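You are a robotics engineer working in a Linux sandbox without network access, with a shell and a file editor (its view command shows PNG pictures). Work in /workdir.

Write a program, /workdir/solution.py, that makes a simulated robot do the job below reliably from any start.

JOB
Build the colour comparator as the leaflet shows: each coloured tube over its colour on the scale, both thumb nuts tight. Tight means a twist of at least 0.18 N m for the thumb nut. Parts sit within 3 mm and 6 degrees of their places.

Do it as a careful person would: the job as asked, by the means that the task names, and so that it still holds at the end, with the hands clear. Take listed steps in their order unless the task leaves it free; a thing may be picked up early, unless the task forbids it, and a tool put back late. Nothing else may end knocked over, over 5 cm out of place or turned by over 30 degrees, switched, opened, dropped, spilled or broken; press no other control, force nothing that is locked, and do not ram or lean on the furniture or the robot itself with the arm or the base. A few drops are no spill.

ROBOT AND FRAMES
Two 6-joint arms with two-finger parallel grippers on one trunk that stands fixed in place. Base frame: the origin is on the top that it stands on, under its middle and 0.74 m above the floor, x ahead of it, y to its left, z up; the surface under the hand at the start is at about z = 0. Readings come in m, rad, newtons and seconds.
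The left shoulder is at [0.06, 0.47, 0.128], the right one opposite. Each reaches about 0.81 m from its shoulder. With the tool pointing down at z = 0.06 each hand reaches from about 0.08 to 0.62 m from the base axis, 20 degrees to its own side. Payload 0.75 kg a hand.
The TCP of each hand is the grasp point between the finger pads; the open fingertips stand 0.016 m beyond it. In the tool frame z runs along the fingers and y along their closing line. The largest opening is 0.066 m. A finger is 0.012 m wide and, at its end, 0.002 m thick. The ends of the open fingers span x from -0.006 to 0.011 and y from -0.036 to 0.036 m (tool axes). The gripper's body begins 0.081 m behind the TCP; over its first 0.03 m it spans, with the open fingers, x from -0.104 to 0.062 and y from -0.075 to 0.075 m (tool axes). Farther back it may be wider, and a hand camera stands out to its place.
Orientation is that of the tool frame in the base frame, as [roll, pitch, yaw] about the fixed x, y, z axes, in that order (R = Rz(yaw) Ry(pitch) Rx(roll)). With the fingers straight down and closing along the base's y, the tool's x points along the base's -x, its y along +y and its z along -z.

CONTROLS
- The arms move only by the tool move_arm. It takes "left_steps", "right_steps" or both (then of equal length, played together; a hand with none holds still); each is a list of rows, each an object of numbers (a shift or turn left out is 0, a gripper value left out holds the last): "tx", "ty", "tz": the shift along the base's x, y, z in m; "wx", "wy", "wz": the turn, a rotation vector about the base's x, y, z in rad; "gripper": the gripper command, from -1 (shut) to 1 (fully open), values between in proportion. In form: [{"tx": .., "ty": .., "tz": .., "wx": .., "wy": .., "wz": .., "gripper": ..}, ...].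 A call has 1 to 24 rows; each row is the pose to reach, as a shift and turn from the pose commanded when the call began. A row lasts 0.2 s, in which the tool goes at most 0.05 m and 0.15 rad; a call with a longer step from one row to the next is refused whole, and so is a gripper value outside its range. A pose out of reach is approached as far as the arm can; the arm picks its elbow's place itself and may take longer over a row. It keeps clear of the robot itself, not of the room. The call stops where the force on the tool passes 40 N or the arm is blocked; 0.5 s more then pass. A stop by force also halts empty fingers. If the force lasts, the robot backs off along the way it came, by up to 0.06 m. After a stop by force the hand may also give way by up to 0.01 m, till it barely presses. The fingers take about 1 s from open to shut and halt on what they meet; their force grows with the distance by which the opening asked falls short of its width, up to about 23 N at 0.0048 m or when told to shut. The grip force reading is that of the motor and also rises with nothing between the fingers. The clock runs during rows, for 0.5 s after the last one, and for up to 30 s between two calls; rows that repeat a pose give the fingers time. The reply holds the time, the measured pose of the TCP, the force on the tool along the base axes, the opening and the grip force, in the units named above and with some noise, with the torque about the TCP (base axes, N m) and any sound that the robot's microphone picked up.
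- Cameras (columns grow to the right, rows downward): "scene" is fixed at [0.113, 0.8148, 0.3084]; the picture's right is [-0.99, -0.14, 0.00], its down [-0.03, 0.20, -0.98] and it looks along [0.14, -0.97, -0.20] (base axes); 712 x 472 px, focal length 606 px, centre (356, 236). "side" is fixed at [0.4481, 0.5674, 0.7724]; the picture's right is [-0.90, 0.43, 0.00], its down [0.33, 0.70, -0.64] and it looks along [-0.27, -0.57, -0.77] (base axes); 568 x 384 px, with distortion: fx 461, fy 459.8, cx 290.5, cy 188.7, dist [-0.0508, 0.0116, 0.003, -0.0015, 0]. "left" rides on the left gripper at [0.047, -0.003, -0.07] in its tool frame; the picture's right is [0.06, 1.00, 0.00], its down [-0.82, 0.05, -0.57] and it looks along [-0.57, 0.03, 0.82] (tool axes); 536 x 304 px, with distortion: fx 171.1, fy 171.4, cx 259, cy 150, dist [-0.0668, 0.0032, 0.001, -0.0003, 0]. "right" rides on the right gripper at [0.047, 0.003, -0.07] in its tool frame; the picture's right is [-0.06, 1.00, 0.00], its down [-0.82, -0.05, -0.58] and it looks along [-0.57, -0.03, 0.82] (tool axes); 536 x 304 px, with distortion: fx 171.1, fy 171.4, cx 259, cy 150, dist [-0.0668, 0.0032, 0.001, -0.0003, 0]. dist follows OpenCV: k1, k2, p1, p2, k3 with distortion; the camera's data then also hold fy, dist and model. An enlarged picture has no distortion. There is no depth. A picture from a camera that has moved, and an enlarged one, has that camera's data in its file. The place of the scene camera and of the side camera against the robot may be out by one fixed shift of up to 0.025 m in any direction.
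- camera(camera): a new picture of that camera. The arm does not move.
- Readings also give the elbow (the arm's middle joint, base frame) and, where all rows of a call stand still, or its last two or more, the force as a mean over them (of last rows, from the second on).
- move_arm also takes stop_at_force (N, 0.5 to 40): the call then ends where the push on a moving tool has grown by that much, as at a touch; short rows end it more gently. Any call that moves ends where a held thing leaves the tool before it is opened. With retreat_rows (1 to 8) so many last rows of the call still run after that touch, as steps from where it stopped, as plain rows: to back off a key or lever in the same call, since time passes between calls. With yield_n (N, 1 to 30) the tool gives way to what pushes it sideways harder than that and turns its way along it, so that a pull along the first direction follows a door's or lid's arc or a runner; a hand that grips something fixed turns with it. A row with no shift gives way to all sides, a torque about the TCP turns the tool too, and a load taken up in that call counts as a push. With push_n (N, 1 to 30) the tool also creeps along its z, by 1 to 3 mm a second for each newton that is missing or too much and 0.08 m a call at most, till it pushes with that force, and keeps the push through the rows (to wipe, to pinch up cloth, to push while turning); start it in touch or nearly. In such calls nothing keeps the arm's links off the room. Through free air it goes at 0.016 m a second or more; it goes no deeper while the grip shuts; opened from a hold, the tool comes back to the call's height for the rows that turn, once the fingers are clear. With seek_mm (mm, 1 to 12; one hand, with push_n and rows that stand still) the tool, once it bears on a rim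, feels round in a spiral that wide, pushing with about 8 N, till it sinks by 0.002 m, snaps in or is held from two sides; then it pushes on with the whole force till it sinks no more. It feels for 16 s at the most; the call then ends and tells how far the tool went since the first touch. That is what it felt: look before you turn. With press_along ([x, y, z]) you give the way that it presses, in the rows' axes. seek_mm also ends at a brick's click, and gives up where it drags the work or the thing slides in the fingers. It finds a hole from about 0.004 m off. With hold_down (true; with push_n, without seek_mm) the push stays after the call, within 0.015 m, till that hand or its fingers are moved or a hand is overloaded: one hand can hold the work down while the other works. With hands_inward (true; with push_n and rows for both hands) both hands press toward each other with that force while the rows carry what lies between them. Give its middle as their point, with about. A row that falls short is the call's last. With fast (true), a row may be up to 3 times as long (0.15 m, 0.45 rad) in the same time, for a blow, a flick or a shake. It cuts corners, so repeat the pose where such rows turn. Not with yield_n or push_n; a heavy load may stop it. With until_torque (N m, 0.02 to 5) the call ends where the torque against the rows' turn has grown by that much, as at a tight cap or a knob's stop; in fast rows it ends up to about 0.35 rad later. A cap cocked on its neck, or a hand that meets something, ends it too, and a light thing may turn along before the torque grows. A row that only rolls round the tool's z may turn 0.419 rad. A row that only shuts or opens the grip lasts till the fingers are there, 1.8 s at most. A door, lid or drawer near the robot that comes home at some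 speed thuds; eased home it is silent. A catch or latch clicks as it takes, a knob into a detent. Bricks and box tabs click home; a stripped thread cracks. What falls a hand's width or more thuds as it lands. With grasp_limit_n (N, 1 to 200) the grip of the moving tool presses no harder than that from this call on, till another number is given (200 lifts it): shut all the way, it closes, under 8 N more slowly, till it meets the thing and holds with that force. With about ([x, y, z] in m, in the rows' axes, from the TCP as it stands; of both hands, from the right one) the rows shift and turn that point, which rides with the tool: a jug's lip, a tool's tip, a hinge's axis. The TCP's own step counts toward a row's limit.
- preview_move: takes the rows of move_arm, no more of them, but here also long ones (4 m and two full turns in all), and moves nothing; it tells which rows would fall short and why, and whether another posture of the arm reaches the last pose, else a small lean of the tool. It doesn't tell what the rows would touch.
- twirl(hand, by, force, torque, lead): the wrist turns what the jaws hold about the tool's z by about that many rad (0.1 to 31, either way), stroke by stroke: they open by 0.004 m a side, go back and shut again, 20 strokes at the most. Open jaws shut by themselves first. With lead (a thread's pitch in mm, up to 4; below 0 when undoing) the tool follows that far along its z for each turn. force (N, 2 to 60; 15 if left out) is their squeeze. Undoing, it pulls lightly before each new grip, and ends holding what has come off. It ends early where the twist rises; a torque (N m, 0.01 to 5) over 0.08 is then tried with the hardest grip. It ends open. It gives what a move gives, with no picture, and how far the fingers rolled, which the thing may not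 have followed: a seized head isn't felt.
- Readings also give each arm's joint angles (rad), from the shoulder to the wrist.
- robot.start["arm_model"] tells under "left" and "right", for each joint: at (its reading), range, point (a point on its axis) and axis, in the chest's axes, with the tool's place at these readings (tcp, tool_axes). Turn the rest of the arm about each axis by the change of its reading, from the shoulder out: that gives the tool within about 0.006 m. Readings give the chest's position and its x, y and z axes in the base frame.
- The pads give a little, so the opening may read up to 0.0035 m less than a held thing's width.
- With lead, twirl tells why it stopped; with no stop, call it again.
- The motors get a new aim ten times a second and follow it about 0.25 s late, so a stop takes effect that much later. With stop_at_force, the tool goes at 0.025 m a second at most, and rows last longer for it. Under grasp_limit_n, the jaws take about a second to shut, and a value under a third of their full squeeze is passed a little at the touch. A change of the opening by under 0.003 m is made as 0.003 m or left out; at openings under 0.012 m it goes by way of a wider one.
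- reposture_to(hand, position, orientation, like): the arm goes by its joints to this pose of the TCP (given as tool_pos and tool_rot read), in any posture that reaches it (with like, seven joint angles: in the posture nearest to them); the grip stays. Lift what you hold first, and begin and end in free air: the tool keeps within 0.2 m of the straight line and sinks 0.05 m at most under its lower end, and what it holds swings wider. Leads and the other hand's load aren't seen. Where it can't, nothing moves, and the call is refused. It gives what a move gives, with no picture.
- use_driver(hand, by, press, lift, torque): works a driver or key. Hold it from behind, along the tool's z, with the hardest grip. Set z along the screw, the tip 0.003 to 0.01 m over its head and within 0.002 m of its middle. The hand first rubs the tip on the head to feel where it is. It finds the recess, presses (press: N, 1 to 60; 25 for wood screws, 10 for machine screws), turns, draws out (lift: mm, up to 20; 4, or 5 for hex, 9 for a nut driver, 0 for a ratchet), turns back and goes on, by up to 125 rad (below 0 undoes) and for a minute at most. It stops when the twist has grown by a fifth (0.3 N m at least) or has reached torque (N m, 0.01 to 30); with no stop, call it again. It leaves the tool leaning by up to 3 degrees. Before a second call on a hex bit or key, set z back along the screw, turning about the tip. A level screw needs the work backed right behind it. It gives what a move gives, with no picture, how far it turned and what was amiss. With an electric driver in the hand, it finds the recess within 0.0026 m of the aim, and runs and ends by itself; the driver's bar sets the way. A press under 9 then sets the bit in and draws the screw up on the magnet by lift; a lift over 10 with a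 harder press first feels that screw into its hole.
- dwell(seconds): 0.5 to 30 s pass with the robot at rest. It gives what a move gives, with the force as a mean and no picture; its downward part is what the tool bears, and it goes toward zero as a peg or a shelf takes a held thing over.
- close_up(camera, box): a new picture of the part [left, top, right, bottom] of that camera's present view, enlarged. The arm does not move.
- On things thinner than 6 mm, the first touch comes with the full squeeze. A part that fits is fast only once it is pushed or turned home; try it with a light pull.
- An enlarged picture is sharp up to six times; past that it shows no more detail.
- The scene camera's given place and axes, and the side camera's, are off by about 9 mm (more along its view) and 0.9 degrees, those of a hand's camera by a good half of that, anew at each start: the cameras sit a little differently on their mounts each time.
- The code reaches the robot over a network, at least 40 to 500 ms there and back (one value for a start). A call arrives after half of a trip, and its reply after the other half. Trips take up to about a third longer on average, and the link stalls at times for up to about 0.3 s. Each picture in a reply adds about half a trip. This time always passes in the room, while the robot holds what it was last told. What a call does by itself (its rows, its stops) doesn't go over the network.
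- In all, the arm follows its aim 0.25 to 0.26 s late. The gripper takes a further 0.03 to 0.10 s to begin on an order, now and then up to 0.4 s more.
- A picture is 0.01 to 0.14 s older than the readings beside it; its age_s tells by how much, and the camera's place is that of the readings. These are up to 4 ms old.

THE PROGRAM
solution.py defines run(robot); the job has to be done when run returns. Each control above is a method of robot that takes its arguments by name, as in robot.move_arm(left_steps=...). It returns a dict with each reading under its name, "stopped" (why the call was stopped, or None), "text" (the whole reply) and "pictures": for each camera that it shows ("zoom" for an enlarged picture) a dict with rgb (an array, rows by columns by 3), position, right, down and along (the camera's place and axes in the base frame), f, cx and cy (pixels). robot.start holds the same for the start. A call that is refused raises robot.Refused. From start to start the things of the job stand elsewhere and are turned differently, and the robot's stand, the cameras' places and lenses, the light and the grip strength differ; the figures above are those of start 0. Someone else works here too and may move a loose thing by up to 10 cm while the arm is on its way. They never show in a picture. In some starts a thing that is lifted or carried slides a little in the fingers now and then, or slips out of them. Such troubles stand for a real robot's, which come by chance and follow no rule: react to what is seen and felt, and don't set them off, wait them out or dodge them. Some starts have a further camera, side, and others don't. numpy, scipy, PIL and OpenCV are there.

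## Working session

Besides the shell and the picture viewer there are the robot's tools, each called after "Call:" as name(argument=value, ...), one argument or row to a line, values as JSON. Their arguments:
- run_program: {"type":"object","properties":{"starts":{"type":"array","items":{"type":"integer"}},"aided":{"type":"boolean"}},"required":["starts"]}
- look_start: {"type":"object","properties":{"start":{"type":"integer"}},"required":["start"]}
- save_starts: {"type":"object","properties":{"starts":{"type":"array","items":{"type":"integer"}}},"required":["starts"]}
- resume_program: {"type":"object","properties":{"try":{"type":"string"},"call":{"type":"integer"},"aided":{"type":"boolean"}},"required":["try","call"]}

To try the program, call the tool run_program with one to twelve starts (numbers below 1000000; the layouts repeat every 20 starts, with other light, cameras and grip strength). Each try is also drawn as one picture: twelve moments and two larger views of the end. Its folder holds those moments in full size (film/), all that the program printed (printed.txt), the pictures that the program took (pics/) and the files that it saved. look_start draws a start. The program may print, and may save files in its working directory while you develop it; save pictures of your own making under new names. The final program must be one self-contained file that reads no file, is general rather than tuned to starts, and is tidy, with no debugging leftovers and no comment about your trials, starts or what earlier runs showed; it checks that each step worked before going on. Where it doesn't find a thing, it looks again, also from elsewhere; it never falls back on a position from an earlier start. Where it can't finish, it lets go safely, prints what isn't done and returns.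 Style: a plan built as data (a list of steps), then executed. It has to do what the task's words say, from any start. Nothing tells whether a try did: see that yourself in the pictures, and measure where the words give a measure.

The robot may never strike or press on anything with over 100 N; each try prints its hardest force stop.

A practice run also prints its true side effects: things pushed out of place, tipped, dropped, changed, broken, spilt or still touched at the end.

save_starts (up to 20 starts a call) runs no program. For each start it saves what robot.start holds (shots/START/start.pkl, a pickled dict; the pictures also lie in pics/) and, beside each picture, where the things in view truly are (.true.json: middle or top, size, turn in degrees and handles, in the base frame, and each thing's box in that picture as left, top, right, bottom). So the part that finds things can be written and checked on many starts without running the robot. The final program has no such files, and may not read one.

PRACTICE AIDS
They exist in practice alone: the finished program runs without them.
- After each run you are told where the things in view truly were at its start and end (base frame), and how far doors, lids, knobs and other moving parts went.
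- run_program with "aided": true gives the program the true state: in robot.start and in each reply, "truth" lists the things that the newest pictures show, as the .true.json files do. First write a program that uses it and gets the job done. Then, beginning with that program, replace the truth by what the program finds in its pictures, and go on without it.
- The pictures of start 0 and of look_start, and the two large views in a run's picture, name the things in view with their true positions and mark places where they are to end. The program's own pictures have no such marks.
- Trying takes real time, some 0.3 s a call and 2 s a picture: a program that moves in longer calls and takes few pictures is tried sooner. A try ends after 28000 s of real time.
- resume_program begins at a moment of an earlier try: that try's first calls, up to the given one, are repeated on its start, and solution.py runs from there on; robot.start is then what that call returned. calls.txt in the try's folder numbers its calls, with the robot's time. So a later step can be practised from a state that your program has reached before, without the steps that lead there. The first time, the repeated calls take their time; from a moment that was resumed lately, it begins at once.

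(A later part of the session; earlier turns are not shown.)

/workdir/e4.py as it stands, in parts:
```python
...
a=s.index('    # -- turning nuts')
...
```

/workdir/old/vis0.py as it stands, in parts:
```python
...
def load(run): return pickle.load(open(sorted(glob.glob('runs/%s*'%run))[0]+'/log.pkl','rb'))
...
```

```bash
cd /workdir && sed -n 615,700p runs/033_start122/notes.txt | cut -c1-190; echo; sed -n 560,640p runs/033_start126/notes.txt | cut -c1-190
```

```text
[921] fit 375 0.2s comparator block 0.84/0.78/102 d[-0.  -0.1 -0.   0.  -0.  -0. ] | thumb nut 0.92/0.93/182 d[-0.1 -0.2  0.2 -0.  -0.  -0. ]
[921] centre [-1.25 -2.72 -1.18]
[925] fit 376 0.2s comparator block 0.89/0.84/104 d[-0.1 -0.   0.1 -0.  -0.   0. ] | thumb nut 0.86/0.90/182 d[-0.2  0.   0.2  0.   0.   0. ]
[925] centre [ 1.55 -2.55 -2.33]
[929] stroke turned 11.2 height 2.9 0.01 
[933] fit 377 0.2s comparator block 0.84/0.75/102 d[ 0.8 -2.1 -0.  -0.2 -0.1 -0.8] | thumb nut 0.95/0.94/182 d[ 0.7 -3.8 -0.2 -0.2 -0.1 -0.8]
[933] centre [-1.9  -2.1  -1.89]
[937] fit 378 0.2s comparator block 0.86/0.79/101 d[ 0.  -0.2 -0.1  0.  -0.   0. ] | thumb nut 0.96/0.94/182 d[-0.  -0.2 -0.4  0.   0.   0. ]
[937] centre [-0.48  0.05 -1.68]
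[939] stroke turned 16.7 height 2.3 0.04 
[943] fit 379 0.2s comparator block 0.87/0.80/102 d[ 0.5 -0.8  0.  -0.1 -0.  -0.2] | thumb nut 0.90/0.89/182 d[ 0.4 -1.2 -0.8 -0.1 -0.  -0.2]
[943] centre [-1.88 -2.17 -1.77]
[947] fit 380 0.2s comparator block 0.88/0.82/105 d[ 0.1  0.   0.3 -0.1 -0.   0. ] | thumb nut 0.92/0.92/182 d[ 0.2  0.2  0.  -0.   0.   0. ]
[947] centre [ 0.74 -2.31 -2.77]
[951] fit 381 0.2s comparator block 0.85/0.78/103 d[-0.1 -0.   0.  -0.  -0.  -0. ] | thumb nut 0.92/0.91/182 d[-0.1 -0.  -0.   0.   0.  -0. ]
[951] centre [-0.81 -1.73 -1.37]
[955] fit 382 0.2s comparator block 0.85/0.77/103 d[ 0.2 -0.1  0.1 -0.  -0.  -0. ] | thumb nut 0.89/0.93/182 d[ 0.3 -0.2 -0.1  0.  -0.  -0.1]
[955] centre [-0.41 -1.97 -3.73]
[959] stroke turned 22.3 height 0.9 0.06 
[963] fit 383 0.2s comparator block 0.84/0.74/99 d[ 0.4 -2.  -0.1 -0.2 -0.  -0.5] | thumb nut 0.95/0.92/182 d[ 0.3 -2.9 -0.6 -0.1 -0.  -0.5]
[963] centre [-2.22 -0.5  -3.19]
[967] fit 384 0.1s comparator block 0.87/0.80/107 d[-0.1 -0.1  0.1 -0.  -0.  -0. ] | thumb nut 0.96/0.93/182 d[-0.1 -0.2 -0.1  0.   0.  -0. ]
[967] centre [ 0.85 -1.83 -0.36]
[971] fit 385 0.2s comparator block 0.85/0.74/113 d[-0.2 -0.   0.2 -0.  -0.   0. ] | thumb nut 0.92/0.91/182 d[-0.2  0.   0.2  0.   0.   0. ]
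[971] centre [ 1.73 -3.31  3.62]
[975] fit 386 0.0s comparator block 0.86/0.75/107 d[ 0.2  0.   0.2 -0.1 -0.  -0.1] | thumb nut 0.94/0.95/182 d[ 0.2 -0.1  0.1 -0.   0.  -0. ]
[975] centre [ 0.82 -1.85 -3.38]
[979] stroke turned 27.9 height -0.0 0.02 
[983] fit 387 0.2s comparator block 0.23/0.20/122 d[-1.9 -1.   1.1 -0.2  0.1  0.1] | thumb nut 0.19/0.12/182 d[-1.7 -0.1  1.7 -0.2  0.1  0.1]
[983] fit 388 0.1s comparator block 0.24/0.19/113 d[ 0.5 -1.   0.  -0.1 -0.  -0.1]
[983] fit 389 0.3s comparator block 0.79/0.62/105 d[ 1.1 -4.1  1.6 -0.4  0.1 -2. ] | thumb nut 1.00/1.00/174 d[ 1.  -8.6 -0.3  0.  -0.1 -2. ]
[983] centre [-5.24 -0.21 -1.31]
[987] fit 390 0.2s comparator block 0.85/0.62/127 d[ 0.1 -1.  -0.5  0.1 -0.1  0.3] | thumb nut 0.96/0.95/182 d[ 0.1  0.1 -0.2  0.2  0.2  0.3]
[987] centre [ 2.96 -5.44  7.73]
[991] fit 391 0.2s comparator block 0.89/0.83/127 d[ 0.4 -0.4 -0.4  0.  -0.1  0.1] | thumb nut 0.90/0.90/182 d[0.3 0.1 0.1 0.  0.  0.1]
[991] centre [ 1.55 -5.28  4.35]
[995] fit 392 0.2s comparator block 0.88/0.83/130 d[-0.2 -0.3 -0.2 -0.  -0.  -0. ] | thumb nut 0.92/0.92/182 d[-0.3 -0.2  0.1 -0.  -0.  -0. ]
[995] centre [ 1.83 -5.83  5.1 ]
[999] TROUBLE the thumb nut is not between the fingers
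[1003] tighten left roll -2.8 2.8 lean 0
[1010] fit 393 0.2s comparator block 0.07/0.11/89 d[-1.3 -1.8 -0.1 -0.1  0.1 -0.1] | thumb nut 0.13/0.06/126 d[-1.1 -1.7 -0.7 -0.2  0.2 -0.1]
[1010] fit 394 0.1s thumb nut 0.18/0.07/148 d[-0.9 -1.6 -1.1 -0.1  0.1 -0.1]
[1010] fit 395 0.3s comparator block 0.43/0.14/131 d[-7.  13.5 -1.3  0.4 -0.  -3.4] | thumb nut 0.05/0.03/152 d[-7.7  5.5 -1.3  0.8 -0.3 -3.4]
[1010] fit 396 0.2s comparator block 0.41/0.13/133 d[-4.  13.3 -1.5  0.4 -0.  -3.4]
[1010] TROUBLE the thumb nut is not seen where it should be
[1019] fit 397 2.7s comparator block 0.87/0.59/362 d[  0.8 -10.6   0.7  -0.1   0.1  -3.5] | top bar 0.80/0.65/366 d[  1.1 -10.3   0.6  -0.2   0.1  -3.3] | screen 0.80/0.55/142 d[  1.5 -12.  
[1019] confirm comparator block 0 [0.72]
[1026] fit 398 0.2s comparator block 0.88/0.85/220 d[-0.7  0.1  0.6 -0.2  0.   0. ]
[1026] fit 399 0.3s thumb nut 0.85/0.90/182 d[-0.1 -0.1 -6.  -0.1 -0.2  0. ]
[1026] fit 400 0.4s thumb nut 0.86/0.91/124 d[-0.2 -0.5 -8.6  0.3  0.1 -0. ]
[1026] fit 401 0.4s thumb nut 0.87/0.91/128 d[ -0.2  -0.5 -18.9   0.3   0.1   0. ]
[1026] confirm thumb nut 0 [0.87 0.89 0.89]
[1026] tighten left roll -2.8 2.8 lean 0
[1033] fit 402 0.2s comparator block 0.88/0.84/142 d[-0.7  0.2 -0.6 -0.   0.  -0.1] | thumb nut 0.91/0.87/182 d[-0.5  0.3 -1.9  0.3 -0.1 -0. ]
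[1033] centre [ 2.5   0.51 19.18]
[1037] fit 403 0.1s comparator block 0.91/0.86/147 d[-0.3 -0.8  1.2 -0.2 -0.   0.1] | thumb nut 0.97/0.94/182 d[ 0.  -0.4  0.2 -0.2  0.1  0.1]
[1037] centre [ 1.83  2.12 -4.99]
[1041] fit 404 0.0s comparator block 0.90/0.84/161 d[ 0.1  0.5  0.2 -0.  -0.   0. ] | thumb nut 0.92/0.92/182 d[ 0.1  0.6  0.2  0.1 -0.   0. ]
[1041] centre [ 2.46 -0.38  0.92]
[1045] fit 405 0.2s comparator block 0.90/0.85/144 d[-0.3 -0.   0.2 -0.  -0.  -0. ] | thumb nut 0.96/0.94/180 d[-0.1 -0.1 -0.1  0.   0.  -0. ]
[1045] centre [ 0.22  1.54 -1.63]
[1047] stroke turned 5.6 height -1.0 0.03 
[1051] fit 406 0.2s comparator block 0.91/0.84/142 d[ 0.7 -1.2  0.9 -0.2  0.  -0.1] | thumb nut 0.93/0.92/116 d[ 0.8 -1.3  0.2 -0.2  0.1 -0.1]
[1051] centre [-0.73  1.15 -3.23]
[1055] fit 407 0.0s comparator block 0.88/0.81/152 d[-0.   0.2  0.1  0.   0.   0.1] | thumb nut 0.94/0.91/116 d[ 0.1  0.3 -0.3  0.1  0.   0.1]
[1055] centre [ 0.21 -0.37  2.31]
[1057] stroke turned 9.1 height -2.0 -0.05 stopped in row 14 
[1062] fit 408 0.2s comparator block 0.84/0.60/88 d[ 0.5  0.   0.5 -0.2 -0.  -0.3] | thumb nut 0.88/0.79/116 d[ 0.5 -0.4 -0.1 -0.1  0.  -0.3]
[1062] centre [0.76 0.55 3.5 ]
[1066] fit 409 0.2s comparator block 0.80/0.73/88 d[-0.1 -0.   0.1 -0.1  0.   0.1] | thumb nut 0.88/0.77/116 d[ 0.1  0.1 -0.1 -0.   0.   0. ]
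[1066] centre [0.94 0.02 4.13]
[1070] fit 410 0.2s comparator block 0.89/0.66/87 d[-0.  -0.   0.3 -0.1 -0.  -0.1] | thumb nut 0.90/0.85/116 d[ 0.  -0.2  0.1 -0.   0.  -0.1]
[1070] centre [ 0.74  0.98 -1.68]
[1079] twists [-0.08  0.02  0.11  0.17  0.23  0.23  0.27  0.3 ] friction 0.03
[1085] fit 411 0.2s comparator block 0.76/0.56/71 d[ 0.6 -0.1  0.1 -0.  -0.   0.1] | thumb nut 0.96/0.93/116 d[ 0.5  0.2  0.3 -0.  -0.   0.1]
[1085] seated True [ 0.21  0.06 -2.92  0.19 -0.2   0.  ]
[1085] STEP put a long cell in at TEST
[1085] == long_cell left strain 0.7 tilt 15 at [ -0.14   0.   117.78]
[1091] fit 412 0.2s tube rack 0.87/0.89/205 d[-0.3 -0.6 -0.2 -0.1  0.1 -0. ] | long cell 0.63/0.48/226 d[ 0.7  0.   0.3 -0.  -0.3 -0. ]
[1095] fit 413 0.2s tube rack 0.85/0.88/203 d[ 0.4 -0.2 -0.1 -0.1  0.   0. ] | long cell 0.66/0.55/222 d[ 0.1  0.4  0.2  0.  -0.1  0. ]
[1096] grasp err [-0.22  0.59  0.46  0.21 -0.05 -0.31]
[1101] fit 414 0.1s long cell 0.78/0.65/216 d[ 0.8  0.5 -0.9  0.2 -0.3  0. ]
[1101] in hand [ 0.16  0.01 -0.33 -0.23 -0.19  0.04] gap 14.6
[1101] short 0 strain 0.3
[1103] own view 0.47173609822820134
[1112] fit 415 0.0s comparator block 0.91/0.85/145 d[ 0.2 -1.1 -0.5 -0.1 -0.   0.1]

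[773] own view -0.5416573352044891
[780] fit 367 0.0s comparator block 0.89/0.53/89 d[-0.2 -0.6 -1.9 -0.2 -0.1  0.2]
[780] fit 368 0.1s comparator block 0.58/0.53/415 d[ 0.1 -0.2  0.8  0.  -0.1 -0.1]
[780] fit 369 0.0s thumb nut 0.93/0.85/150 d[ 0.1  0.1 -0.   0.  -0.2 -0. ]
[780] fit 370 0.0s thumb nut 0.81/0.83/62 d[ 0.4  0.4  0.1 -0.1  0.2 -0. ]
[786] fit 371 0.1s comparator block 0.87/0.89/84 d[ 0.1 -0.1 -0.1 -0.1 -0.   0. ]
[786] fit 372 0.1s comparator block 0.60/0.59/415 d[-0.4 -0.3  0.1  0.   0.  -0.1]
[786] fit 373 0.0s thumb nut 0.83/0.81/150 d[-0.   0.  -0.1  0.1 -0.1 -0. ]
[786] fit 374 0.0s thumb nut 0.76/0.70/62 d[-0.   0.   0.1 -0.   0.2  0. ]
[786] miss (0, 0, 11, 0) [-0.59  0.58  0.23] lean 0.1 sd 0.27
[791] fit 375 0.0s comparator block 0.86/0.68/76 d[-0.2 -0.   0.1 -0.  -0.   0. ]
[791] fit 376 0.1s comparator block 0.64/0.67/403 d[-0.1 -0.5  0.   0.   0.  -0.1]
[791] fit 377 0.0s thumb nut 0.96/0.90/150 d[ 0.1 -0.  -0.1  0.  -0.3 -0. ]
[791] fit 378 0.0s thumb nut 0.76/0.70/62 d[ 0.2  0.2  0.2 -0.   0.  -0. ]
[791] miss (0, 0, 5, 0) [-0.66 -0.73 -2.31] lean 0.7 sd 0.25
[791] miss (0, 0, 5, 0) [-0.66 -0.73 -2.31] lean 0.7 sd 0.25
[796] fit 379 0.1s comparator block 0.88/0.82/74 d[ 0.3  0.4 -0.1  0.  -0.  -0. ]
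[796] fit 380 0.1s comparator block 0.65/0.64/398 d[-0.3 -0.2  0.1  0.  -0.  -0. ]
[796] fit 381 0.0s thumb nut 0.97/0.92/150 d[ 0.2 -0.1 -0.2  0.   0.1 -0. ]
[796] fit 382 0.0s thumb nut 0.87/0.81/62 d[-0.2 -0.   0.3  0.   0.1  0. ]
[796] miss (0, 0, 1, 0) [-0.09 -0.49 -1.98] lean 0.1 sd 0.24
[796] miss (0, 0, 1, 0) [-0.09 -0.49 -1.98] lean 0.1 sd 0.24
[804] fit 383 0.2s comparator block 0.86/0.59/102 d[ 0.2 -2.3 -0.3 -0.2 -0.1 -0.6] | thumb nut 0.50/0.41/172 d[-0.6 -1.1  0.1 -1.1 -0.7 -0.5]
[804] fit 384 0.0s comparator block 0.87/0.69/102 d[ 0.2 -2.3 -0.3 -0.2 -0.1 -0.6]
[804] seated False [0. 0. 0. 0. 0. 0.]
[811] fit 385 0.2s comparator block 0.87/0.96/253 d[ 0.8 -0.2  0.1 -0.1  0.  -0.3]
[811] fit 386 0.4s thumb nut 0.47/0.37/184 d[ 1.5  0.3  0.8 -2.   1.5 -0.1]
[811] fit 387 0.4s thumb nut 0.64/0.59/182 d[ 2.8 -0.  13.1 -4.3 -1.7 -0.1]
[811] fit 388 0.4s thumb nut 0.58/0.54/180 d[ 2.7  1.7  4.1  2.2 -1.1  0.2]
[811] confirm thumb nut 1 [0.42 0.62 0.56]
[817] fit 389 0.2s comparator block 0.85/0.77/206 d[ 0.2  0.1  0.2  0.  -0.   0.2]
[817] fit 390 0.4s thumb nut 0.32/0.31/182 d[-0.1 -3.5  0.2  0.5 -1.  -0.1]
[817] fit 391 0.4s thumb nut 0.44/0.34/180 d[-0.  -5.2  8.4  3.   0.9  0.5]
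[817] fit 392 0.4s thumb nut 0.38/0.23/180 d[-0.6 -5.4 -1.   2.8 -1.4  0.1]
[817] confirm thumb nut 1 [0.32 0.39 0.3 ]
[817] TROUBLE the thumb nut is not seen where it should be
[825] fit 393 3.0s comparator block 0.98/0.95/263 d[-0.4 -0.9  0.4 -0.2 -0.  -0.1] | top bar 0.92/0.85/378 d[-0.4 -0.2  0.6 -0.4 -0.   0.2] | screen 0.98/0.66/120 d[-0.8 -1.1  0.5 -0.  -0.3 
[825] confirm comparator block 0 [0.9]
[829] fit 394 0.2s comparator block 0.95/0.97/255 d[-0.2 -0.   0.1 -0.1 -0.1 -0. ]
[829] fit 395 0.4s thumb nut 0.49/0.44/180 d[ 1.   0.1  0.1 -0.7  1.1 -0.1]
[829] fit 396 0.4s thumb nut 0.63/0.59/178 d[ 3.2  1.7 12.1  2.2 -1.   0.2]
[829] fit 397 0.4s thumb nut 0.62/0.55/182 d[ 3.2  0.3  3.5 -3.2 -0.4  0.2]
[829] confirm thumb nut 1 [0.47 0.61 0.58]
[833] fit 398 0.2s comparator block 0.65/0.37/254 d[-0.2 -3.5  1.1  0.  -0.1  1.2]
[833] fit 399 0.4s thumb nut 0.28/0.11/184 d[-0.9  0.1 -0.5 -0.7  0.3  0. ]
[833] fit 400 0.4s thumb nut 0.40/0.25/184 d[ 0.2 -3.8 -8.   0.3 -2.8 -0. ]
[833] fit 401 0.4s thumb nut 0.26/0.09/184 d[-0.8  3.5  9.5 -3.   0.5  0. ]
[833] confirm thumb nut 1 [0.19 0.33 0.17]
[861] match thumb nut 0.89 [376. -36.   0.]
[861] match thumb nut 0.15 [512. 116.   0.]
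[861] match thumb nut 0.13 [468. 324.   0.]
[861] match thumb nut 0.12 [488. 248.   0.]
[865] fit 402 0.1s thumb nut 0.39/0.24/184 d[ 0.6 -7.6 -0.4 -0.1  0.   0. ]
[865] fit 403 0.1s thumb nut 0.35/0.26/184 d[  6.2 -12.1  -0.5 -15.4 -21.3   0. ]
[865] fit 404 0.1s thumb nut 0.33/0.19/198 d[-1.7 -0.2 -1.5 37.5 17.8 -0. ]
[865] fit 405 0.1s thumb nut 0.86/0.76/226 d[ -6.6  -3.   -0.7 -23.6  42.3   0. ]
[865] fit 406 0.1s thumb nut 0.24/0.16/200 d[-1.3 -4.5 -1.1 17.  25.3 -0. ]
[865] fit 407 0.1s thumb nut 0.33/0.22/192 d[-8.3  5.8 -6.1  8.2  9.8  0. ]
[865] fit 408 0.1s thumb nut 0.45/0.05/222 d[ -9.1 -12.3 -13.4 -64.7  21.1   0. ]
[865] fit 409 0.1s thumb nut 0.50/0.26/230 d[ -4.6   3.5   2.3 -20.2  31.4   0. ]
[865] fit 410 0.1s thumb nut 0.32/0.23/198 d[ 0.2  7.7  1.1 17.4 30.  -0. ]
[865] fit 411 0.1s thumb nut 0.31/0.23/196 d[-6.6  5.6 -6.3 11.6 15.9  0. ]
[865] fit 412 0.1s thumb nut 0.56/0.28/210 d[-0.4  4.3  2.  15.9 -1.3  0. ]
[865] fit 413 0.1s thumb nut 0.89/0.79/224 d[  1.4  -2.8  -2.1 -21.3   2.5  -0. ]
[865] fit 414 0.1s thumb nut 0.88/0.75/222 d[ 1.4  4.9 -1.3 23.8  2.5  0. ]
[865] fit 415 0.1s thumb nut 0.36/0.21/232 d[-2.2  5.  -6.1 -1.   2.1  0. ]
[865] fit 416 0.1s thumb nut 0.62/0.42/228 d[18.4  4.1 -5.2 21.9  2.   0.2]
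[865] fit 417 0.1s thumb nut 0.59/0.46/210 d[  5.3  -2.5   3.3 -20.9  -3.4   0. ]
[865] fit 418 0.1s thumb nut 0.57/0.41/210 d[ 4.6  8.2  5.7 21.7 -3.6 -0. ]
[865] fit 419 0.1s thumb nut 0.46/0.25/226 d[ -0.6 -13.8  -5.2 -23.1  -1.6  -0. ]
[865] fit 420 0.1s thumb nut 0.34/0.22/208 d[  4.5  -5.2   2.7  21.9 -30.7  -0. ]
[865] confirm thumb nut 11 [0.31 0.31 0.26 0.81 0.2  0.27 0.25 0.38 0.28 0.27 0.42 0.84 0.82 0.29 0.52 0.52 0.49 0.36 0.28]
[869] fit 421 0.1s thumb nut 0.37/0.24/188 d[ 3.   0.7 -0.2  0.  -0.1 -0.1]
[869] fit 422 0.1s thumb nut 0.43/0.27/186 d[-10.8   2.8   0.    9.4  31.1   0.1]
[869] fit 423 0.1s thumb nut 0.57/0.47/198 d[ -8.1  -0.5  -3.3 -11.7  41.5   0. ]
[869] fit 424 0.1s thumb nut 0.50/0.26/228 d[ -0.4  -0.3   3.  -15.6   6.    0. ]
[869] fit 425 0.1s thumb nut 0.50/0.41/210 d[ 0.8 -1.9  1.4  1.   0.3 -0.1]
[869] fit 426 0.1s thumb nut 0.38/0.16/244 d[ -1.2  -2.2  -1.  -28.4   7.2   0. ]
[869] fit 427 0.1s thumb nut 0.75/0.74/196 d[ -4.3  -2.1   2.3 -11.5  41.6   0. ]
[869] fit 428 0.1s thumb nut 0.53/0.39/190 d[ 1.2 -1.9  1.5 -0.6  0.9 -0. ]
[869] fit 429 0.1s thumb nut 0.52/0.36/184 d[-0.6  5.3 -2.4 25.9 -0.2  0.1]
```

```bash
cd /workdir && sed -n 535,560p runs/033_start126/notes.txt | cut -c1-190; python3 - <<'E'
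import cv2, numpy as np
r='runs/033_start126/'
ims=[]
for n in (381,382,383,386,387,396):
    im=cv2.imread(r+f'fit{n:03d}.jpg'); print(n, im.shape)
    h,w=im.shape[:2]; s=900/w
    ims.append(cv2.resize(im,(900,int(h*s))))
H=max(i.shape[0] for i in ims)
ims=[np.pad(i,((0,H-i.shape[0]),(0,0),(0,0))) for i in ims]
cv2.imwrite('v/a.png', np.vstack([np.hstack(ims[k:k+2]) for k in (0,2,4)]))
E
```

```text
[725] fit 356 0.1s comparator block 0.93/0.82/58 d[ 0.2  0.4 -0.1 -0.   0.  -0.1] | thumb nut 0.97/0.95/178 d[ 0.2  0.4 -0.2  0.   0.  -0. ]
[725] centre [ 1.86 -0.2   0.41]
[729] fit 357 0.0s comparator block 0.95/0.83/56 d[-0.1  0.4  0.   0.  -0.   0. ] | thumb nut 0.98/0.96/178 d[-0.1  0.1  0.2  0.  -0.   0.1]
[729] centre [ 0.63  0.32 -0.66]
[731] stroke turned 33.6 height 0.3 0.04 
[735] fit 358 0.0s comparator block 0.98/0.96/58 d[-0.7 -0.7 -1.1 -0.1  0.1  0.1] | thumb nut 0.94/0.94/178 d[-0.7 -0.7 -1.8 -0.1  0.1  0.1]
[735] centre [0.72 0.   0.1 ]
[737] stroke turned 38.4 height -0.5 -0.11 stopped in row 19 
[742] fit 359 0.2s comparator block 0.50/0.23/60 d[-0.1 -0.6  0.8 -0.  -0.   0.3] | thumb nut 0.34/0.26/178 d[ 0.1 -1.7  2.2  0.1 -0.   0.4]
[742] fit 360 0.1s comparator block 0.58/0.33/60 d[-0.8 -0.6 -0.4 -0.1  0.1  0.2]
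[742] fit 361 0.0s comparator block 0.97/0.96/66 d[-0.8 -2.8 -0.8 -0.2  0.1  0.9] | thumb nut 0.97/0.95/118 d[-0.7 -4.7 -1.6 -0.9 -0.2  0.9]
[742] centre [6.09 2.41 1.43]
[746] fit 362 0.1s comparator block 0.93/0.83/56 d[-0.   0.2  0.2  0.  -0.   0. ] | thumb nut 0.94/0.90/140 d[-0.1  0.2  0.   0.3 -0.   0. ]
[746] centre [ 0.12 -0.53 -0.22]
[749] twists [0.25 0.28] friction 0.025
[755] fit 363 0.2s comparator block 0.90/0.86/62 d[ 0.1 -0.3 -0.1 -0.   0.   0. ] | thumb nut 0.93/0.86/138 d[ 0.2 -0.2 -0.2  0.1  0.   0. ]
[755] seated True [-0.29 -0.76 -1.65 -0.08 -0.3   0.03]
[755] STEP set a thumb nut on the right stud
[755] == thumb_nut right strain 2.2 tilt 20 at [ 4.62  0.   18.88]
[762] fit 364 0.0s thumb nut 0.98/0.93/174 d[-2.2 -0.4 -0.  -0.   0.2  0. ]
[765] fit 365 0.0s thumb nut 0.96/0.92/174 d[-0.1 -0.   0.2 -0.  -0.  -0. ]
[766] grasp err [-0.55  0.04 -0.31 -0.05 -0.37  0.2 ]
[770] fit 366 0.0s thumb nut 0.95/0.90/150 d[-0.7  0.   0.4  0.1 -0.3 -0. ]
[770] in hand [ 0.67 -0.   -0.97 -0.08 -0.31 -0.01] gap 24.8
[770] short 0 strain 0.7
[773] own view -0.5416573352044891
381 (608, 2144, 3)
382 (608, 2144, 3)
383 (608, 2144, 3)
386 (608, 2144, 3)
387 (608, 2144, 3)
396 (608, 2144, 3)
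```

View /workdir/v/a.png

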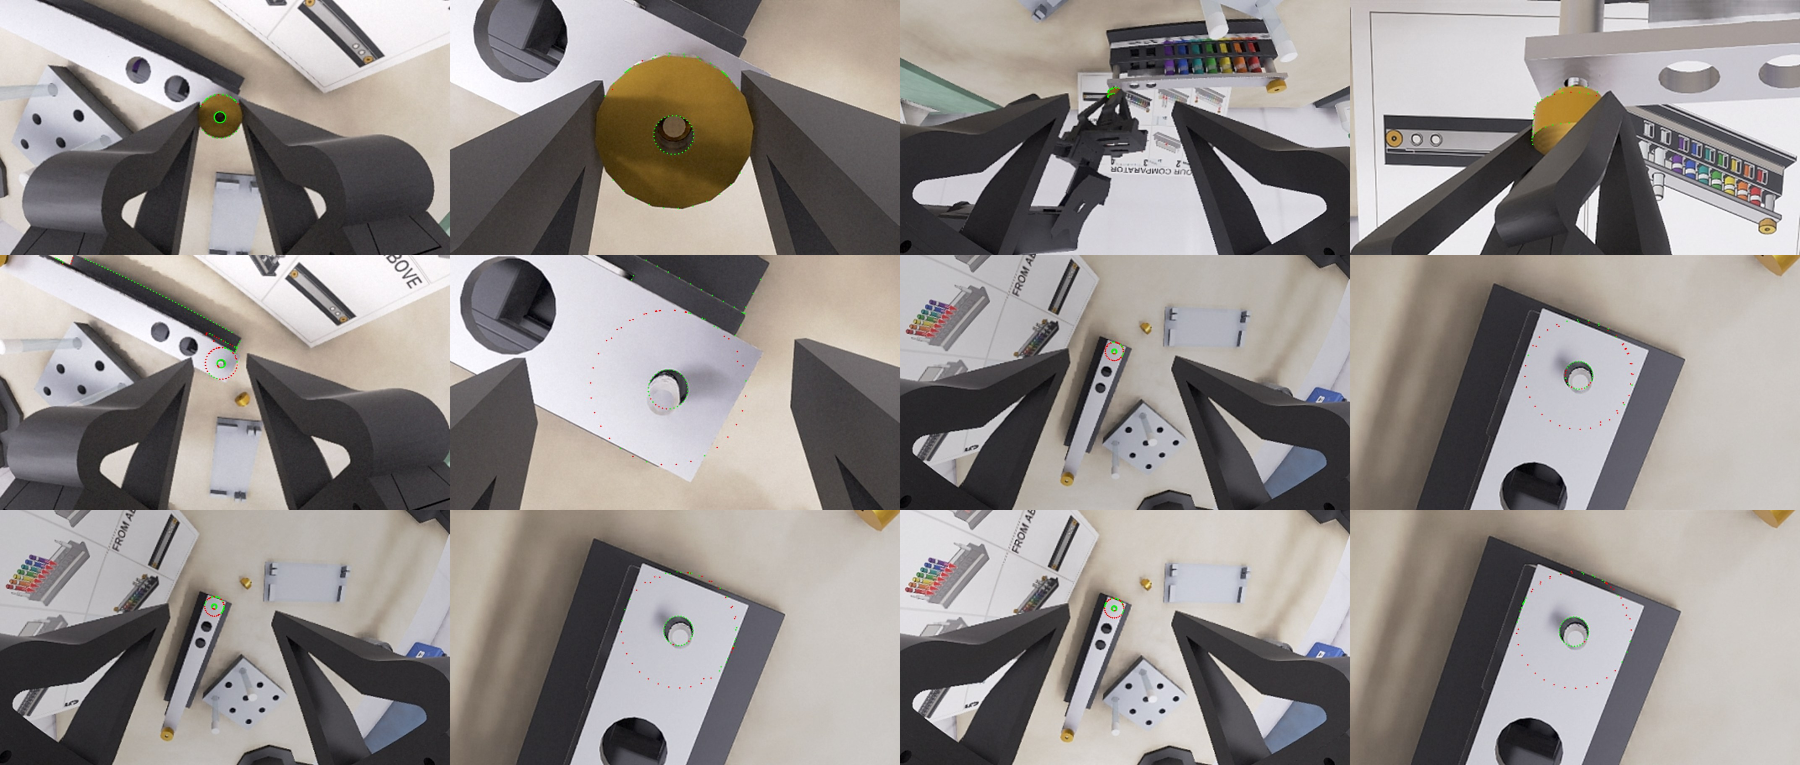

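```bash
cd /workdir && ls runs/033_start126 | grep -v '^fit'; head -5 runs/033_start126/calls.txt | cut -c1-250; cat rp.py | head -60; cat dev/hooks.py | head -80
```

```text
calls.txt
film
film.png
log.pkl
notes.txt
pics
printed.txt
solution.py
1 0.2 s camera
2 1.9 s reposture_to
3 2.2 s camera
4 3.9 s reposture_to
5 4.2 s preview_move
"""rp.py run side a b [t]: replies of calls"""
import pickle,numpy as np,sys
run,side,a,b=sys.argv[1],sys.argv[2],int(sys.argv[3]),int(sys.argv[4])
L=pickle.load(open('runs/'+run+'/log.pkl','rb'))
for i in range(a,min(b,len(L))):
    n,k,r=L[i]
    if n not in('move_arm','reposture_to'): continue
    rows=k.get(side+'_steps')
    if n=='move_arm' and not rows: continue
    print(i,n[:4],len(rows or []),np.round([rows[-1][x] for x in('tx','ty','tz','wx','wy','wz')],3) if rows else '',r[side+'_tool_pos'],r[side+'_joint angles'],'F',r[side+'_ft_force'],r[side+'_finger_gap'],r['stopped'] or '')
    if len(sys.argv)>5: print('   ',r['text'][:int(sys.argv[5])])
# ======== dev hooks
import pickle, time, os, traceback
np.set_printoptions(precision=2,suppress=True,linewidth=200)
DEV=dict(n=0,dir='.',draw=True,log=[],calls=0,verbose=True)
def note(*a):
    s=' '.join(str(x) for x in a); open(DEV['dir']+'/notes.txt','a').write('[%d] %s\n'%(DEV['calls'],s))
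def mmdeg(T): return to_twist(T)/spread_of(1,1)
class Recorder:
    def __init__(s,robot): s.r=robot; s.start=robot.start; s.Refused=robot.Refused; s.truth={}; s.keep(robot.start); DEV['log'].append(('start',{},robot.start)); [p.update(tag=(0,c)) for c,p in robot.start['pictures'].items()]
    def keep(s,r):
        if r.get('truth') is not None: s.last_truth=r['truth']
    def __getattr__(s,name):
        f=getattr(s.r,name)
        def call(**k):
            r=f(**k); DEV['calls']+=1; s.keep(r)
            for c,p in r.get('pictures',{}).items(): p['tag']=(DEV['calls'],c)
            r2=dict(r); name=='preview_move' and r2.pop('truth',None); r2['pictures']={c:{**p,'rgb':cv2.imencode('.png',p['rgb'])[1]} for c,p in r.get('pictures',{}).items()}
            DEV['log'].append((name,k,r2)); return r
        return call
    def save(s): pickle.dump(DEV['log'],open(DEV['dir']+'/log.pkl','wb')); pickle.dump(DEV.get('fits'),open(DEV['dir']+'/fits.pkl','wb'))
def overlay(view,items,k=2,gamma=0.75):
    im=cv2.resize((255*(view.image[:,:,::-1]/255)**gamma).astype(np.uint8),None,fx=k,fy=k,interpolation=cv2.INTER_CUBIC)
    for place,edges in items:
        px,n,rows,tol=view.edge_rows(place,*edges)
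        if not len(px): continue
        off,st=view.nearest_edges(px,n,2.5*tol)
        for u,o,w,t in zip(px,off,st,tol):
            cv2.circle(im,tuple(((u+.5)*k*16-8).astype(int)),18,(0,255,0) if w>0 and abs(o)<t else (0,0,255),-1,cv2.LINE_AA,4)
    return im
def wire(view,im,place,shape,k=2,col=(255,0,255)):
    X=apply(place,shape.skin if len(shape.skin) else shape.corners); ok=view.shows(X)
    for u in view.project(X[ok]): cv2.circle(im,tuple(((u+.5)*k).astype(int)),2,col,-1)
_vinit=View.__init__
def vinit(self,p): _vinit(self,p); self.tag=p.get('tag')
View.__init__=vinit
_solve=EdgeFit.solve
def solve_dbg(self,tries,random):
    t=time.process_time(); out=_solve(self,tries,random); seen,ag=out.poses,out.agreement
    tw=np.concatenate([to_twist(inv(self.places[f])@T) for f,T in zip(self.frames,seen)]); DEV['n']+=1
    note('fit %d'%DEV['n'],'%.1fs'%(time.process_time()-t),' | '.join('%s %.2f/%.2f/%d d%s'%(f.name,*a,np.round(tw[b]/spread_of(1,1),1)) for f,a,b in zip(self.frames,ag,self.blocks)))
    F=list(self.places); DEV.setdefault('fits',[]).append(dict(n=DEV['n'],call=DEV['calls'],views=[v.tag for v in self.views],spread=self.spread,frames=[F.index(f) for f in self.frames],seen=seen,ag=ag,
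        places=[(f.name,self.places[f],f.slots is not None,F.index(f.parent) if f.parent in F else None,float(f.shape.centre[1])) for f in F]))
    if DEV['draw']:
        E=self.edges(tw); ims=[cv2.resize(overlay(v,list(zip(seen,E))),(1072,608)) for v in self.views]
        if len(ims)%2 and len(ims)>1: ims.append(ims[0]*0)
        M=ims[0] if len(ims)==1 else np.vstack([np.hstack(ims[i:i+2]) for i in range(0,len(ims),2)])
        cv2.imwrite(DEV['dir']+'/fit%03d.jpg'%DEV['n'],M,[cv2.IMWRITE_JPEG_QUALITY,88])
    return out
EdgeFit.solve=solve_dbg
def true_frame(t): return pose(turn(2,t['yaw']*DEG),(t['centre'][0],t['centre'][1],t['foot_top_z'][0]))
def truths(T,name): return [t for t in T if t['name']==name]
class FakeRobot:
    class Refused(Exception): pass
    def __init__(s,n): s.start=pickle.load(open('shots/%d/start.pkl'%n,'rb'))
def layout_truth(n):
    import glob,json; T={}
    for f in glob.glob('shots/%d/pics/*.true.json'%n):
        for t in json.load(open(f))['things']: T[(t['name'],tuple(t['centre']))]=t
    return list(T.values())
def unpack(r):
    return {**r,'pictures':{c:{**p,'rgb':p['rgb'] if p['rgb'].ndim==3 else cv2.imdecode(p['rgb'],1)} for c,p in r.get('pictures',{}).items()}}
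class Replay:
    class Refused(Exception): pass
    def __init__(s,run): s.L=pickle.load(open(run+'/log.pkl','rb')); s.start=s.L[0][2]; s.i=0
    def __getattr__(s,name):
        def call(**k):
            s.i+=1
            if s.i>=len(s.L) or s.L[s.i][0]!=name: raise SystemExit('replay ends at %d: %s'%(s.i,name))
            return unpack(s.L[s.i][2])
        return call
class Stub:
    def __init__(s,name,shape,slots): s.name,s.shape,s.slots,s.parent=name,shape,slots,None
    rides_on=Frame.rides_on
_SH={}
def shape_by_name(name,side=0):
    key=(name,side>0 if name=='finger' else 0)
    if key not in _SH:
        _SH[key]=(finger_shape(1 if side>0 else -1) if name=='finger' else palm_shape() if name in('left','right') else link_shape(300,35) if name=='limb' else stand_shape([(0.06,0.47,0.128),(0.06,-0.47,0.128)]) if name in('','stand')
          else CELL.shape if 'cell' in name else TUBE.shape if 'tube' in name else globals()[name.split()[-1]+'_shape']())
    return _SH[key]
```

```bash
cd /workdir && python3 rp.py 033_start126 right 783 804 | cut -c1-260; python3 - <<'E'
import pickle
L=pickle.load(open('/workdir/runs/033_start126/log.pkl','rb'))
for i in range(796,804):
    n,k,r=L[i]; print(i,n,r.get('t'), [x for x in r['text'].split('\n') if any(w in x.lower() for w in('sound','thud','left the','slip'))], [(t['name'],t['centre']) for t in r.get('truth') or [] if 'nut' in t['name']])
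E
```

```text
787 move 3 [-0.001  0.001 -0.005  0.003  0.005  0.005] [0.4218, 0.0313, 0.129] [1.016, 0.798, 0.0, 0.709, -0.223, 1.323, -2.66] F [8.7, 13.9, 2.1] 0.0248 
792 move 3 [ 0.001 -0.001 -0.004 -0.002 -0.01   0.005] [0.4222, 0.0307, 0.1253] [1.016, 0.794, 0.0, 0.728, -0.227, 1.306, -2.662] F [8.7, 13.6, 3.8] 0.0248 
797 move 3 [ 0.    -0.001  0.009  0.001 -0.002 -0.001] [0.4208, 0.0314, 0.1326] [1.018, 0.794, 0.0, 0.703, -0.229, 1.332, -2.672] F [-2.1, -3.1, -4.7] 0.0248 
798 move 7 [ 0.003 -0.001 -0.013 -0.002  0.006 -0.01 ] [0.4227, 0.0325, 0.1327] [1.018, 0.785, 0.0, 0.724, -0.234, 1.302, -2.66] F [6.1, 11.5, 7.3] 0.0248 
799 move 2 [-0.002  0.003  0.006  0.003 -0.003  0.005] [0.4227, 0.0325, 0.1327] [1.018, 0.785, 0.0, 0.724, -0.234, 1.302, -2.658] F [-0.5, -0.4, -1.5] 0.0248 
800 move 2 [0. 0. 0. 0. 0. 0.] [0.4223, 0.0324, 0.1341] [1.018, 0.787, 0.0, 0.717, -0.234, 1.311, -2.66] F [-5.9, -8.6, -3.7] 0.0349 
801 move 6 [-0.    -0.001  0.02  -0.011  0.008 -0.005] [0.4217, 0.032, 0.16] [1.018, 0.81, 0.0, 0.586, -0.225, 1.417, -2.684] F [-7.9, -13.5, -4.4] 0.0349 
802 repo 0  [0.4215, 0.0318, 0.1612] [1.018, 0.812, 0.0, 0.579, -0.225, 1.424, -2.684] F [-6.6, -10.2, -4.8] 0.0349 
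796 close_up None [] [('thumb nut', [0.425, 0.029, 0.115]), ('thumb nut', [0.419, 0.297, 0.109])]
797 move_arm 1030.5 [] [('thumb nut', [0.423, 0.029, 0.122]), ('thumb nut', [0.419, 0.296, 0.109])]
798 move_arm 1032.7 [] [('thumb nut', [0.425, 0.03, 0.122]), ('thumb nut', [0.419, 0.296, 0.109])]
799 move_arm 1033.9 [] [('thumb nut', [0.425, 0.03, 0.122]), ('thumb nut', [0.419, 0.296, 0.109])]
800 move_arm 1035.3 ['heard: thud'] [('thumb nut', [0.38, -0.046, 0.013]), ('thumb nut', [0.419, 0.296, 0.109])]
801 move_arm 1037.3 [] [('thumb nut', [0.374, -0.04, 0.012]), ('thumb nut', [0.419, 0.296, 0.109])]
802 reposture_to 1038.3 [] [('thumb nut', [0.374, -0.04, 0.012]), ('thumb nut', [0.419, 0.296, 0.109])]
803 camera None [] [('thumb nut', [0.374, -0.04, 0.012]), ('thumb nut', [0.419, 0.296, 0.109])]
```

```bash
cd /workdir && python3 rp.py 033_start122 left 958 1001 | cut -c1-230; grep -n "def sink" -A18 src/h_handling.py
```

```text
958 move 2 [0. 0. 0. 0. 0. 0.] [0.3334, 0.0211, 0.1258] [1.031, 0.599, 0.0, 1.028, -0.019, 1.475, 2.793] F [-5.6, 10.1, 0.4] 0.024 
959 move 19 [ 0.     0.     0.    -0.031  0.028  0.69 ] [0.3366, 0.0196, 0.1248] [1.028, 0.607, 0.0, 1.018, -0.021, 1.473, -2.784] F [5.1, -8.2, 5.4] 0.0235 
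960 move 2 [0. 0. 0. 0. 0. 0.] [0.3342, 0.0197, 0.1222] [1.031, 0.607, 0.0, 1.026, -0.021, 1.47, -2.794] F [-0.4, 2.5, -1.6] 0.0375 
961 move 14 [ 0.     0.     0.     0.03  -0.028 -0.682] [0.3328, 0.0209, 0.1207] [1.031, 0.607, 0.0, 1.031, -0.017, 1.471, 2.793] F [-3.5, 6.0, -2.0] 0.0375 
964 move 2 [ 0.003  0.001  0.005 -0.015 -0.005 -0.012] [0.335, 0.0204, 0.1211] [1.028, 0.606, 0.0, 1.031, -0.017, 1.464, 2.791] F [8.0, -11.0, 0.9] 0.0375 
965 move 2 [-0.    -0.004 -0.006  0.008  0.     0.006] [0.3359, 0.0194, 0.1236] [1.028, 0.606, 0.0, 1.023, -0.017, 1.468, 2.791] F [-5.7, 7.9, -2.4] 0.0375 
968 move 2 [ 0.     0.004  0.006 -0.008 -0.001 -0.004] [0.3357, 0.0194, 0.1239] [1.028, 0.606, 0.0, 1.023, -0.016, 1.47, 2.791] F [0.5, -1.5, -0.7] 0.0375 
969 move 2 [ 0.    -0.004 -0.003  0.004 -0.     0.003] [0.3366, 0.0178, 0.1278] [1.028, 0.606, 0.0, 1.009, -0.016, 1.473, 2.789] F [-4.1, 8.8, -2.5] 0.0375 
972 move 3 [-0.002  0.003  0.003 -0.003 -0.002 -0.   ] [0.3353, 0.0198, 0.1206] [1.028, 0.606, 0.0, 1.031, -0.016, 1.461, 2.789] F [7.7, -12.2, 1.5] 0.0375 
973 move 2 [ 0.002 -0.003 -0.006  0.005  0.002  0.001] [0.3358, 0.0194, 0.1208] [1.028, 0.606, 0.0, 1.033, -0.019, 1.457, 2.8] F [-2.3, 5.7, -1.6] 0.0375 
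976 move 3 [-0.001  0.006  0.006 -0.     0.004  0.003] [0.3357, 0.0196, 0.121] [1.028, 0.606, 0.0, 1.031, -0.019, 1.459, 2.798] F [5.9, -10.3, 0.3] 0.0375 
977 move 2 [ 0.001 -0.006 -0.006 -0.001 -0.008  0.003] [0.3367, 0.0182, 0.1238] [1.028, 0.606, 0.0, 1.025, -0.017, 1.459, 2.798] F [-6.8, 9.9, -2.1] 0.0375 
978 move 2 [0. 0. 0. 0. 0. 0.] [0.3355, 0.0163, 0.1237] [1.031, 0.611, 0.0, 1.016, -0.017, 1.463, 2.8] F [-4.2, 7.0, 0.0] 0.0235 
979 move 19 [ 0.     0.     0.    -0.037  0.035  0.682] [0.3416, 0.0166, 0.124] [1.025, 0.614, 0.0, 1.009, -0.026, 1.456, -2.782] F [5.6, -7.2, 3.0] 0.0235 
980 move 2 [0. 0. 0. 0. 0. 0.] [0.3374, 0.0175, 0.123] [1.03, 0.613, 0.0, 1.014, -0.023, 1.464, -2.791] F [4.5, -8.1, 2.1] 0.0375 
981 move 14 [ 0.     0.     0.     0.037 -0.035 -0.681] [0.3359, 0.0162, 0.1222] [1.031, 0.614, 0.0, 1.016, -0.017, 1.463, 2.793] F [1.4, -2.9, 2.2] 0.0375 
984 move 3 [ 0.007 -0.003  0.001 -0.001  0.007 -0.012] [0.3422, 0.0139, 0.1264] [1.023, 0.628, 0.0, 0.976, -0.017, 1.478, 2.787] F [-5.6, 10.3, -2.7] 0.0375 
985 move 2 [-0.001 -0.003  0.005 -0.012 -0.013  0.006] [0.3441, 0.0111, 0.1311] [1.023, 0.637, 0.0, 0.946, -0.016, 1.491, 2.787] F [-4.9, 8.4, -1.5] 0.0375 
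988 move 3 [-0.     0.005 -0.     0.006  0.009 -0.004] [0.3416, 0.0138, 0.1223] [1.023, 0.637, 0.0, 0.974, -0.012, 1.48, 2.787] F [6.9, -10.5, 1.3] 0.0375 
989 move 2 [-0.    -0.005 -0.004 -0.001  0.002  0.005] [0.3428, 0.0116, 0.1277] [1.023, 0.637, 0.0, 0.956, -0.012, 1.485, 2.787] F [-6.3, 10.6, -2.9] 0.0375 
992 move 3 [ 0.001  0.006  0.004  0.003 -0.005 -0.003] [0.3425, 0.014, 0.1239] [1.021, 0.637, 0.0, 0.967, -0.012, 1.485, 2.787] F [6.3, -9.8, 0.9] 0.0375 
993 move 2 [ 0.    -0.006 -0.002 -0.003  0.003  0.003] [0.343, 0.0107, 0.1285] [1.025, 0.639, 0.0, 0.951, -0.014, 1.487, 2.789] F [-5.8, 11.8, -3.1] 0.0375 
996 move 3 [-0.001  0.005  0.002  0.001 -0.    -0.005] [0.3412, 0.0136, 0.1215] [1.025, 0.639, 0.0, 0.972, -0.014, 1.482, 2.789] F [6.6, -11.5, 2.2] 0.0375 
997 move 2 [-0.001 -0.006 -0.004  0.001 -0.002  0.003] [0.3421, 0.0124, 0.1237] [1.025, 0.639, 0.0, 0.967, -0.016, 1.482, 2.789] F [-4.6, 8.0, -2.0] 0.0375 
998 move 2 [0. 0. 0. 0. 0. 0.] [0.3425, 0.0114, 0.1253] [1.025, 0.646, 0.0, 0.951, -0.014, 1.491, 2.787] F [-7.3, 11.3, 0.3] 0.0235 
999 move 19 [ 0.     0.     0.    -0.037  0.04   0.692] [0.3532, 0.0197, 0.1252] [1.004, 0.646, 0.0, 0.949, -0.026, 1.501, -0.578] F [1.6, -1.4, 2.4] 0.0095 stopped in row 12 (left hand): the held thing left the tool; the commande
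1000 repo 0  [0.3532, 0.0197, 0.1252] [1.004, 0.646, 0.0, 0.949, -0.024, 1.501, -0.578] F [-2.7, 2.4, -1.9] 0.0095 
114:    def sink(self):
115-        """Go in stage by stage. Where the part sticks, draw it out again and return False."""
116-        for stage in self.entry.inside:
117-            self.move(stage, 0.02)
118-            self.look()
119-            if self.stuck(stage):
120-                note('WIGGLE')
121-                self.wiggle(stage)
122-                self.look()
123-            if self.stuck(stage):
124-                rise = self.miss(self.entry.gate)[:, 2].min() * -MM
125-                self.arm.slide(shift(z=rise + 3 * MM) @ self.arm.pose(), 0.03)
126-                note('JAM')
127-                return False
128-        self.move((0, 0, self.short + 2, 0), 0.04)
129-        self.move((0, 0, self.short or -3, 0), 0.02)
130-        return True
131-
132-    def run(self):
```

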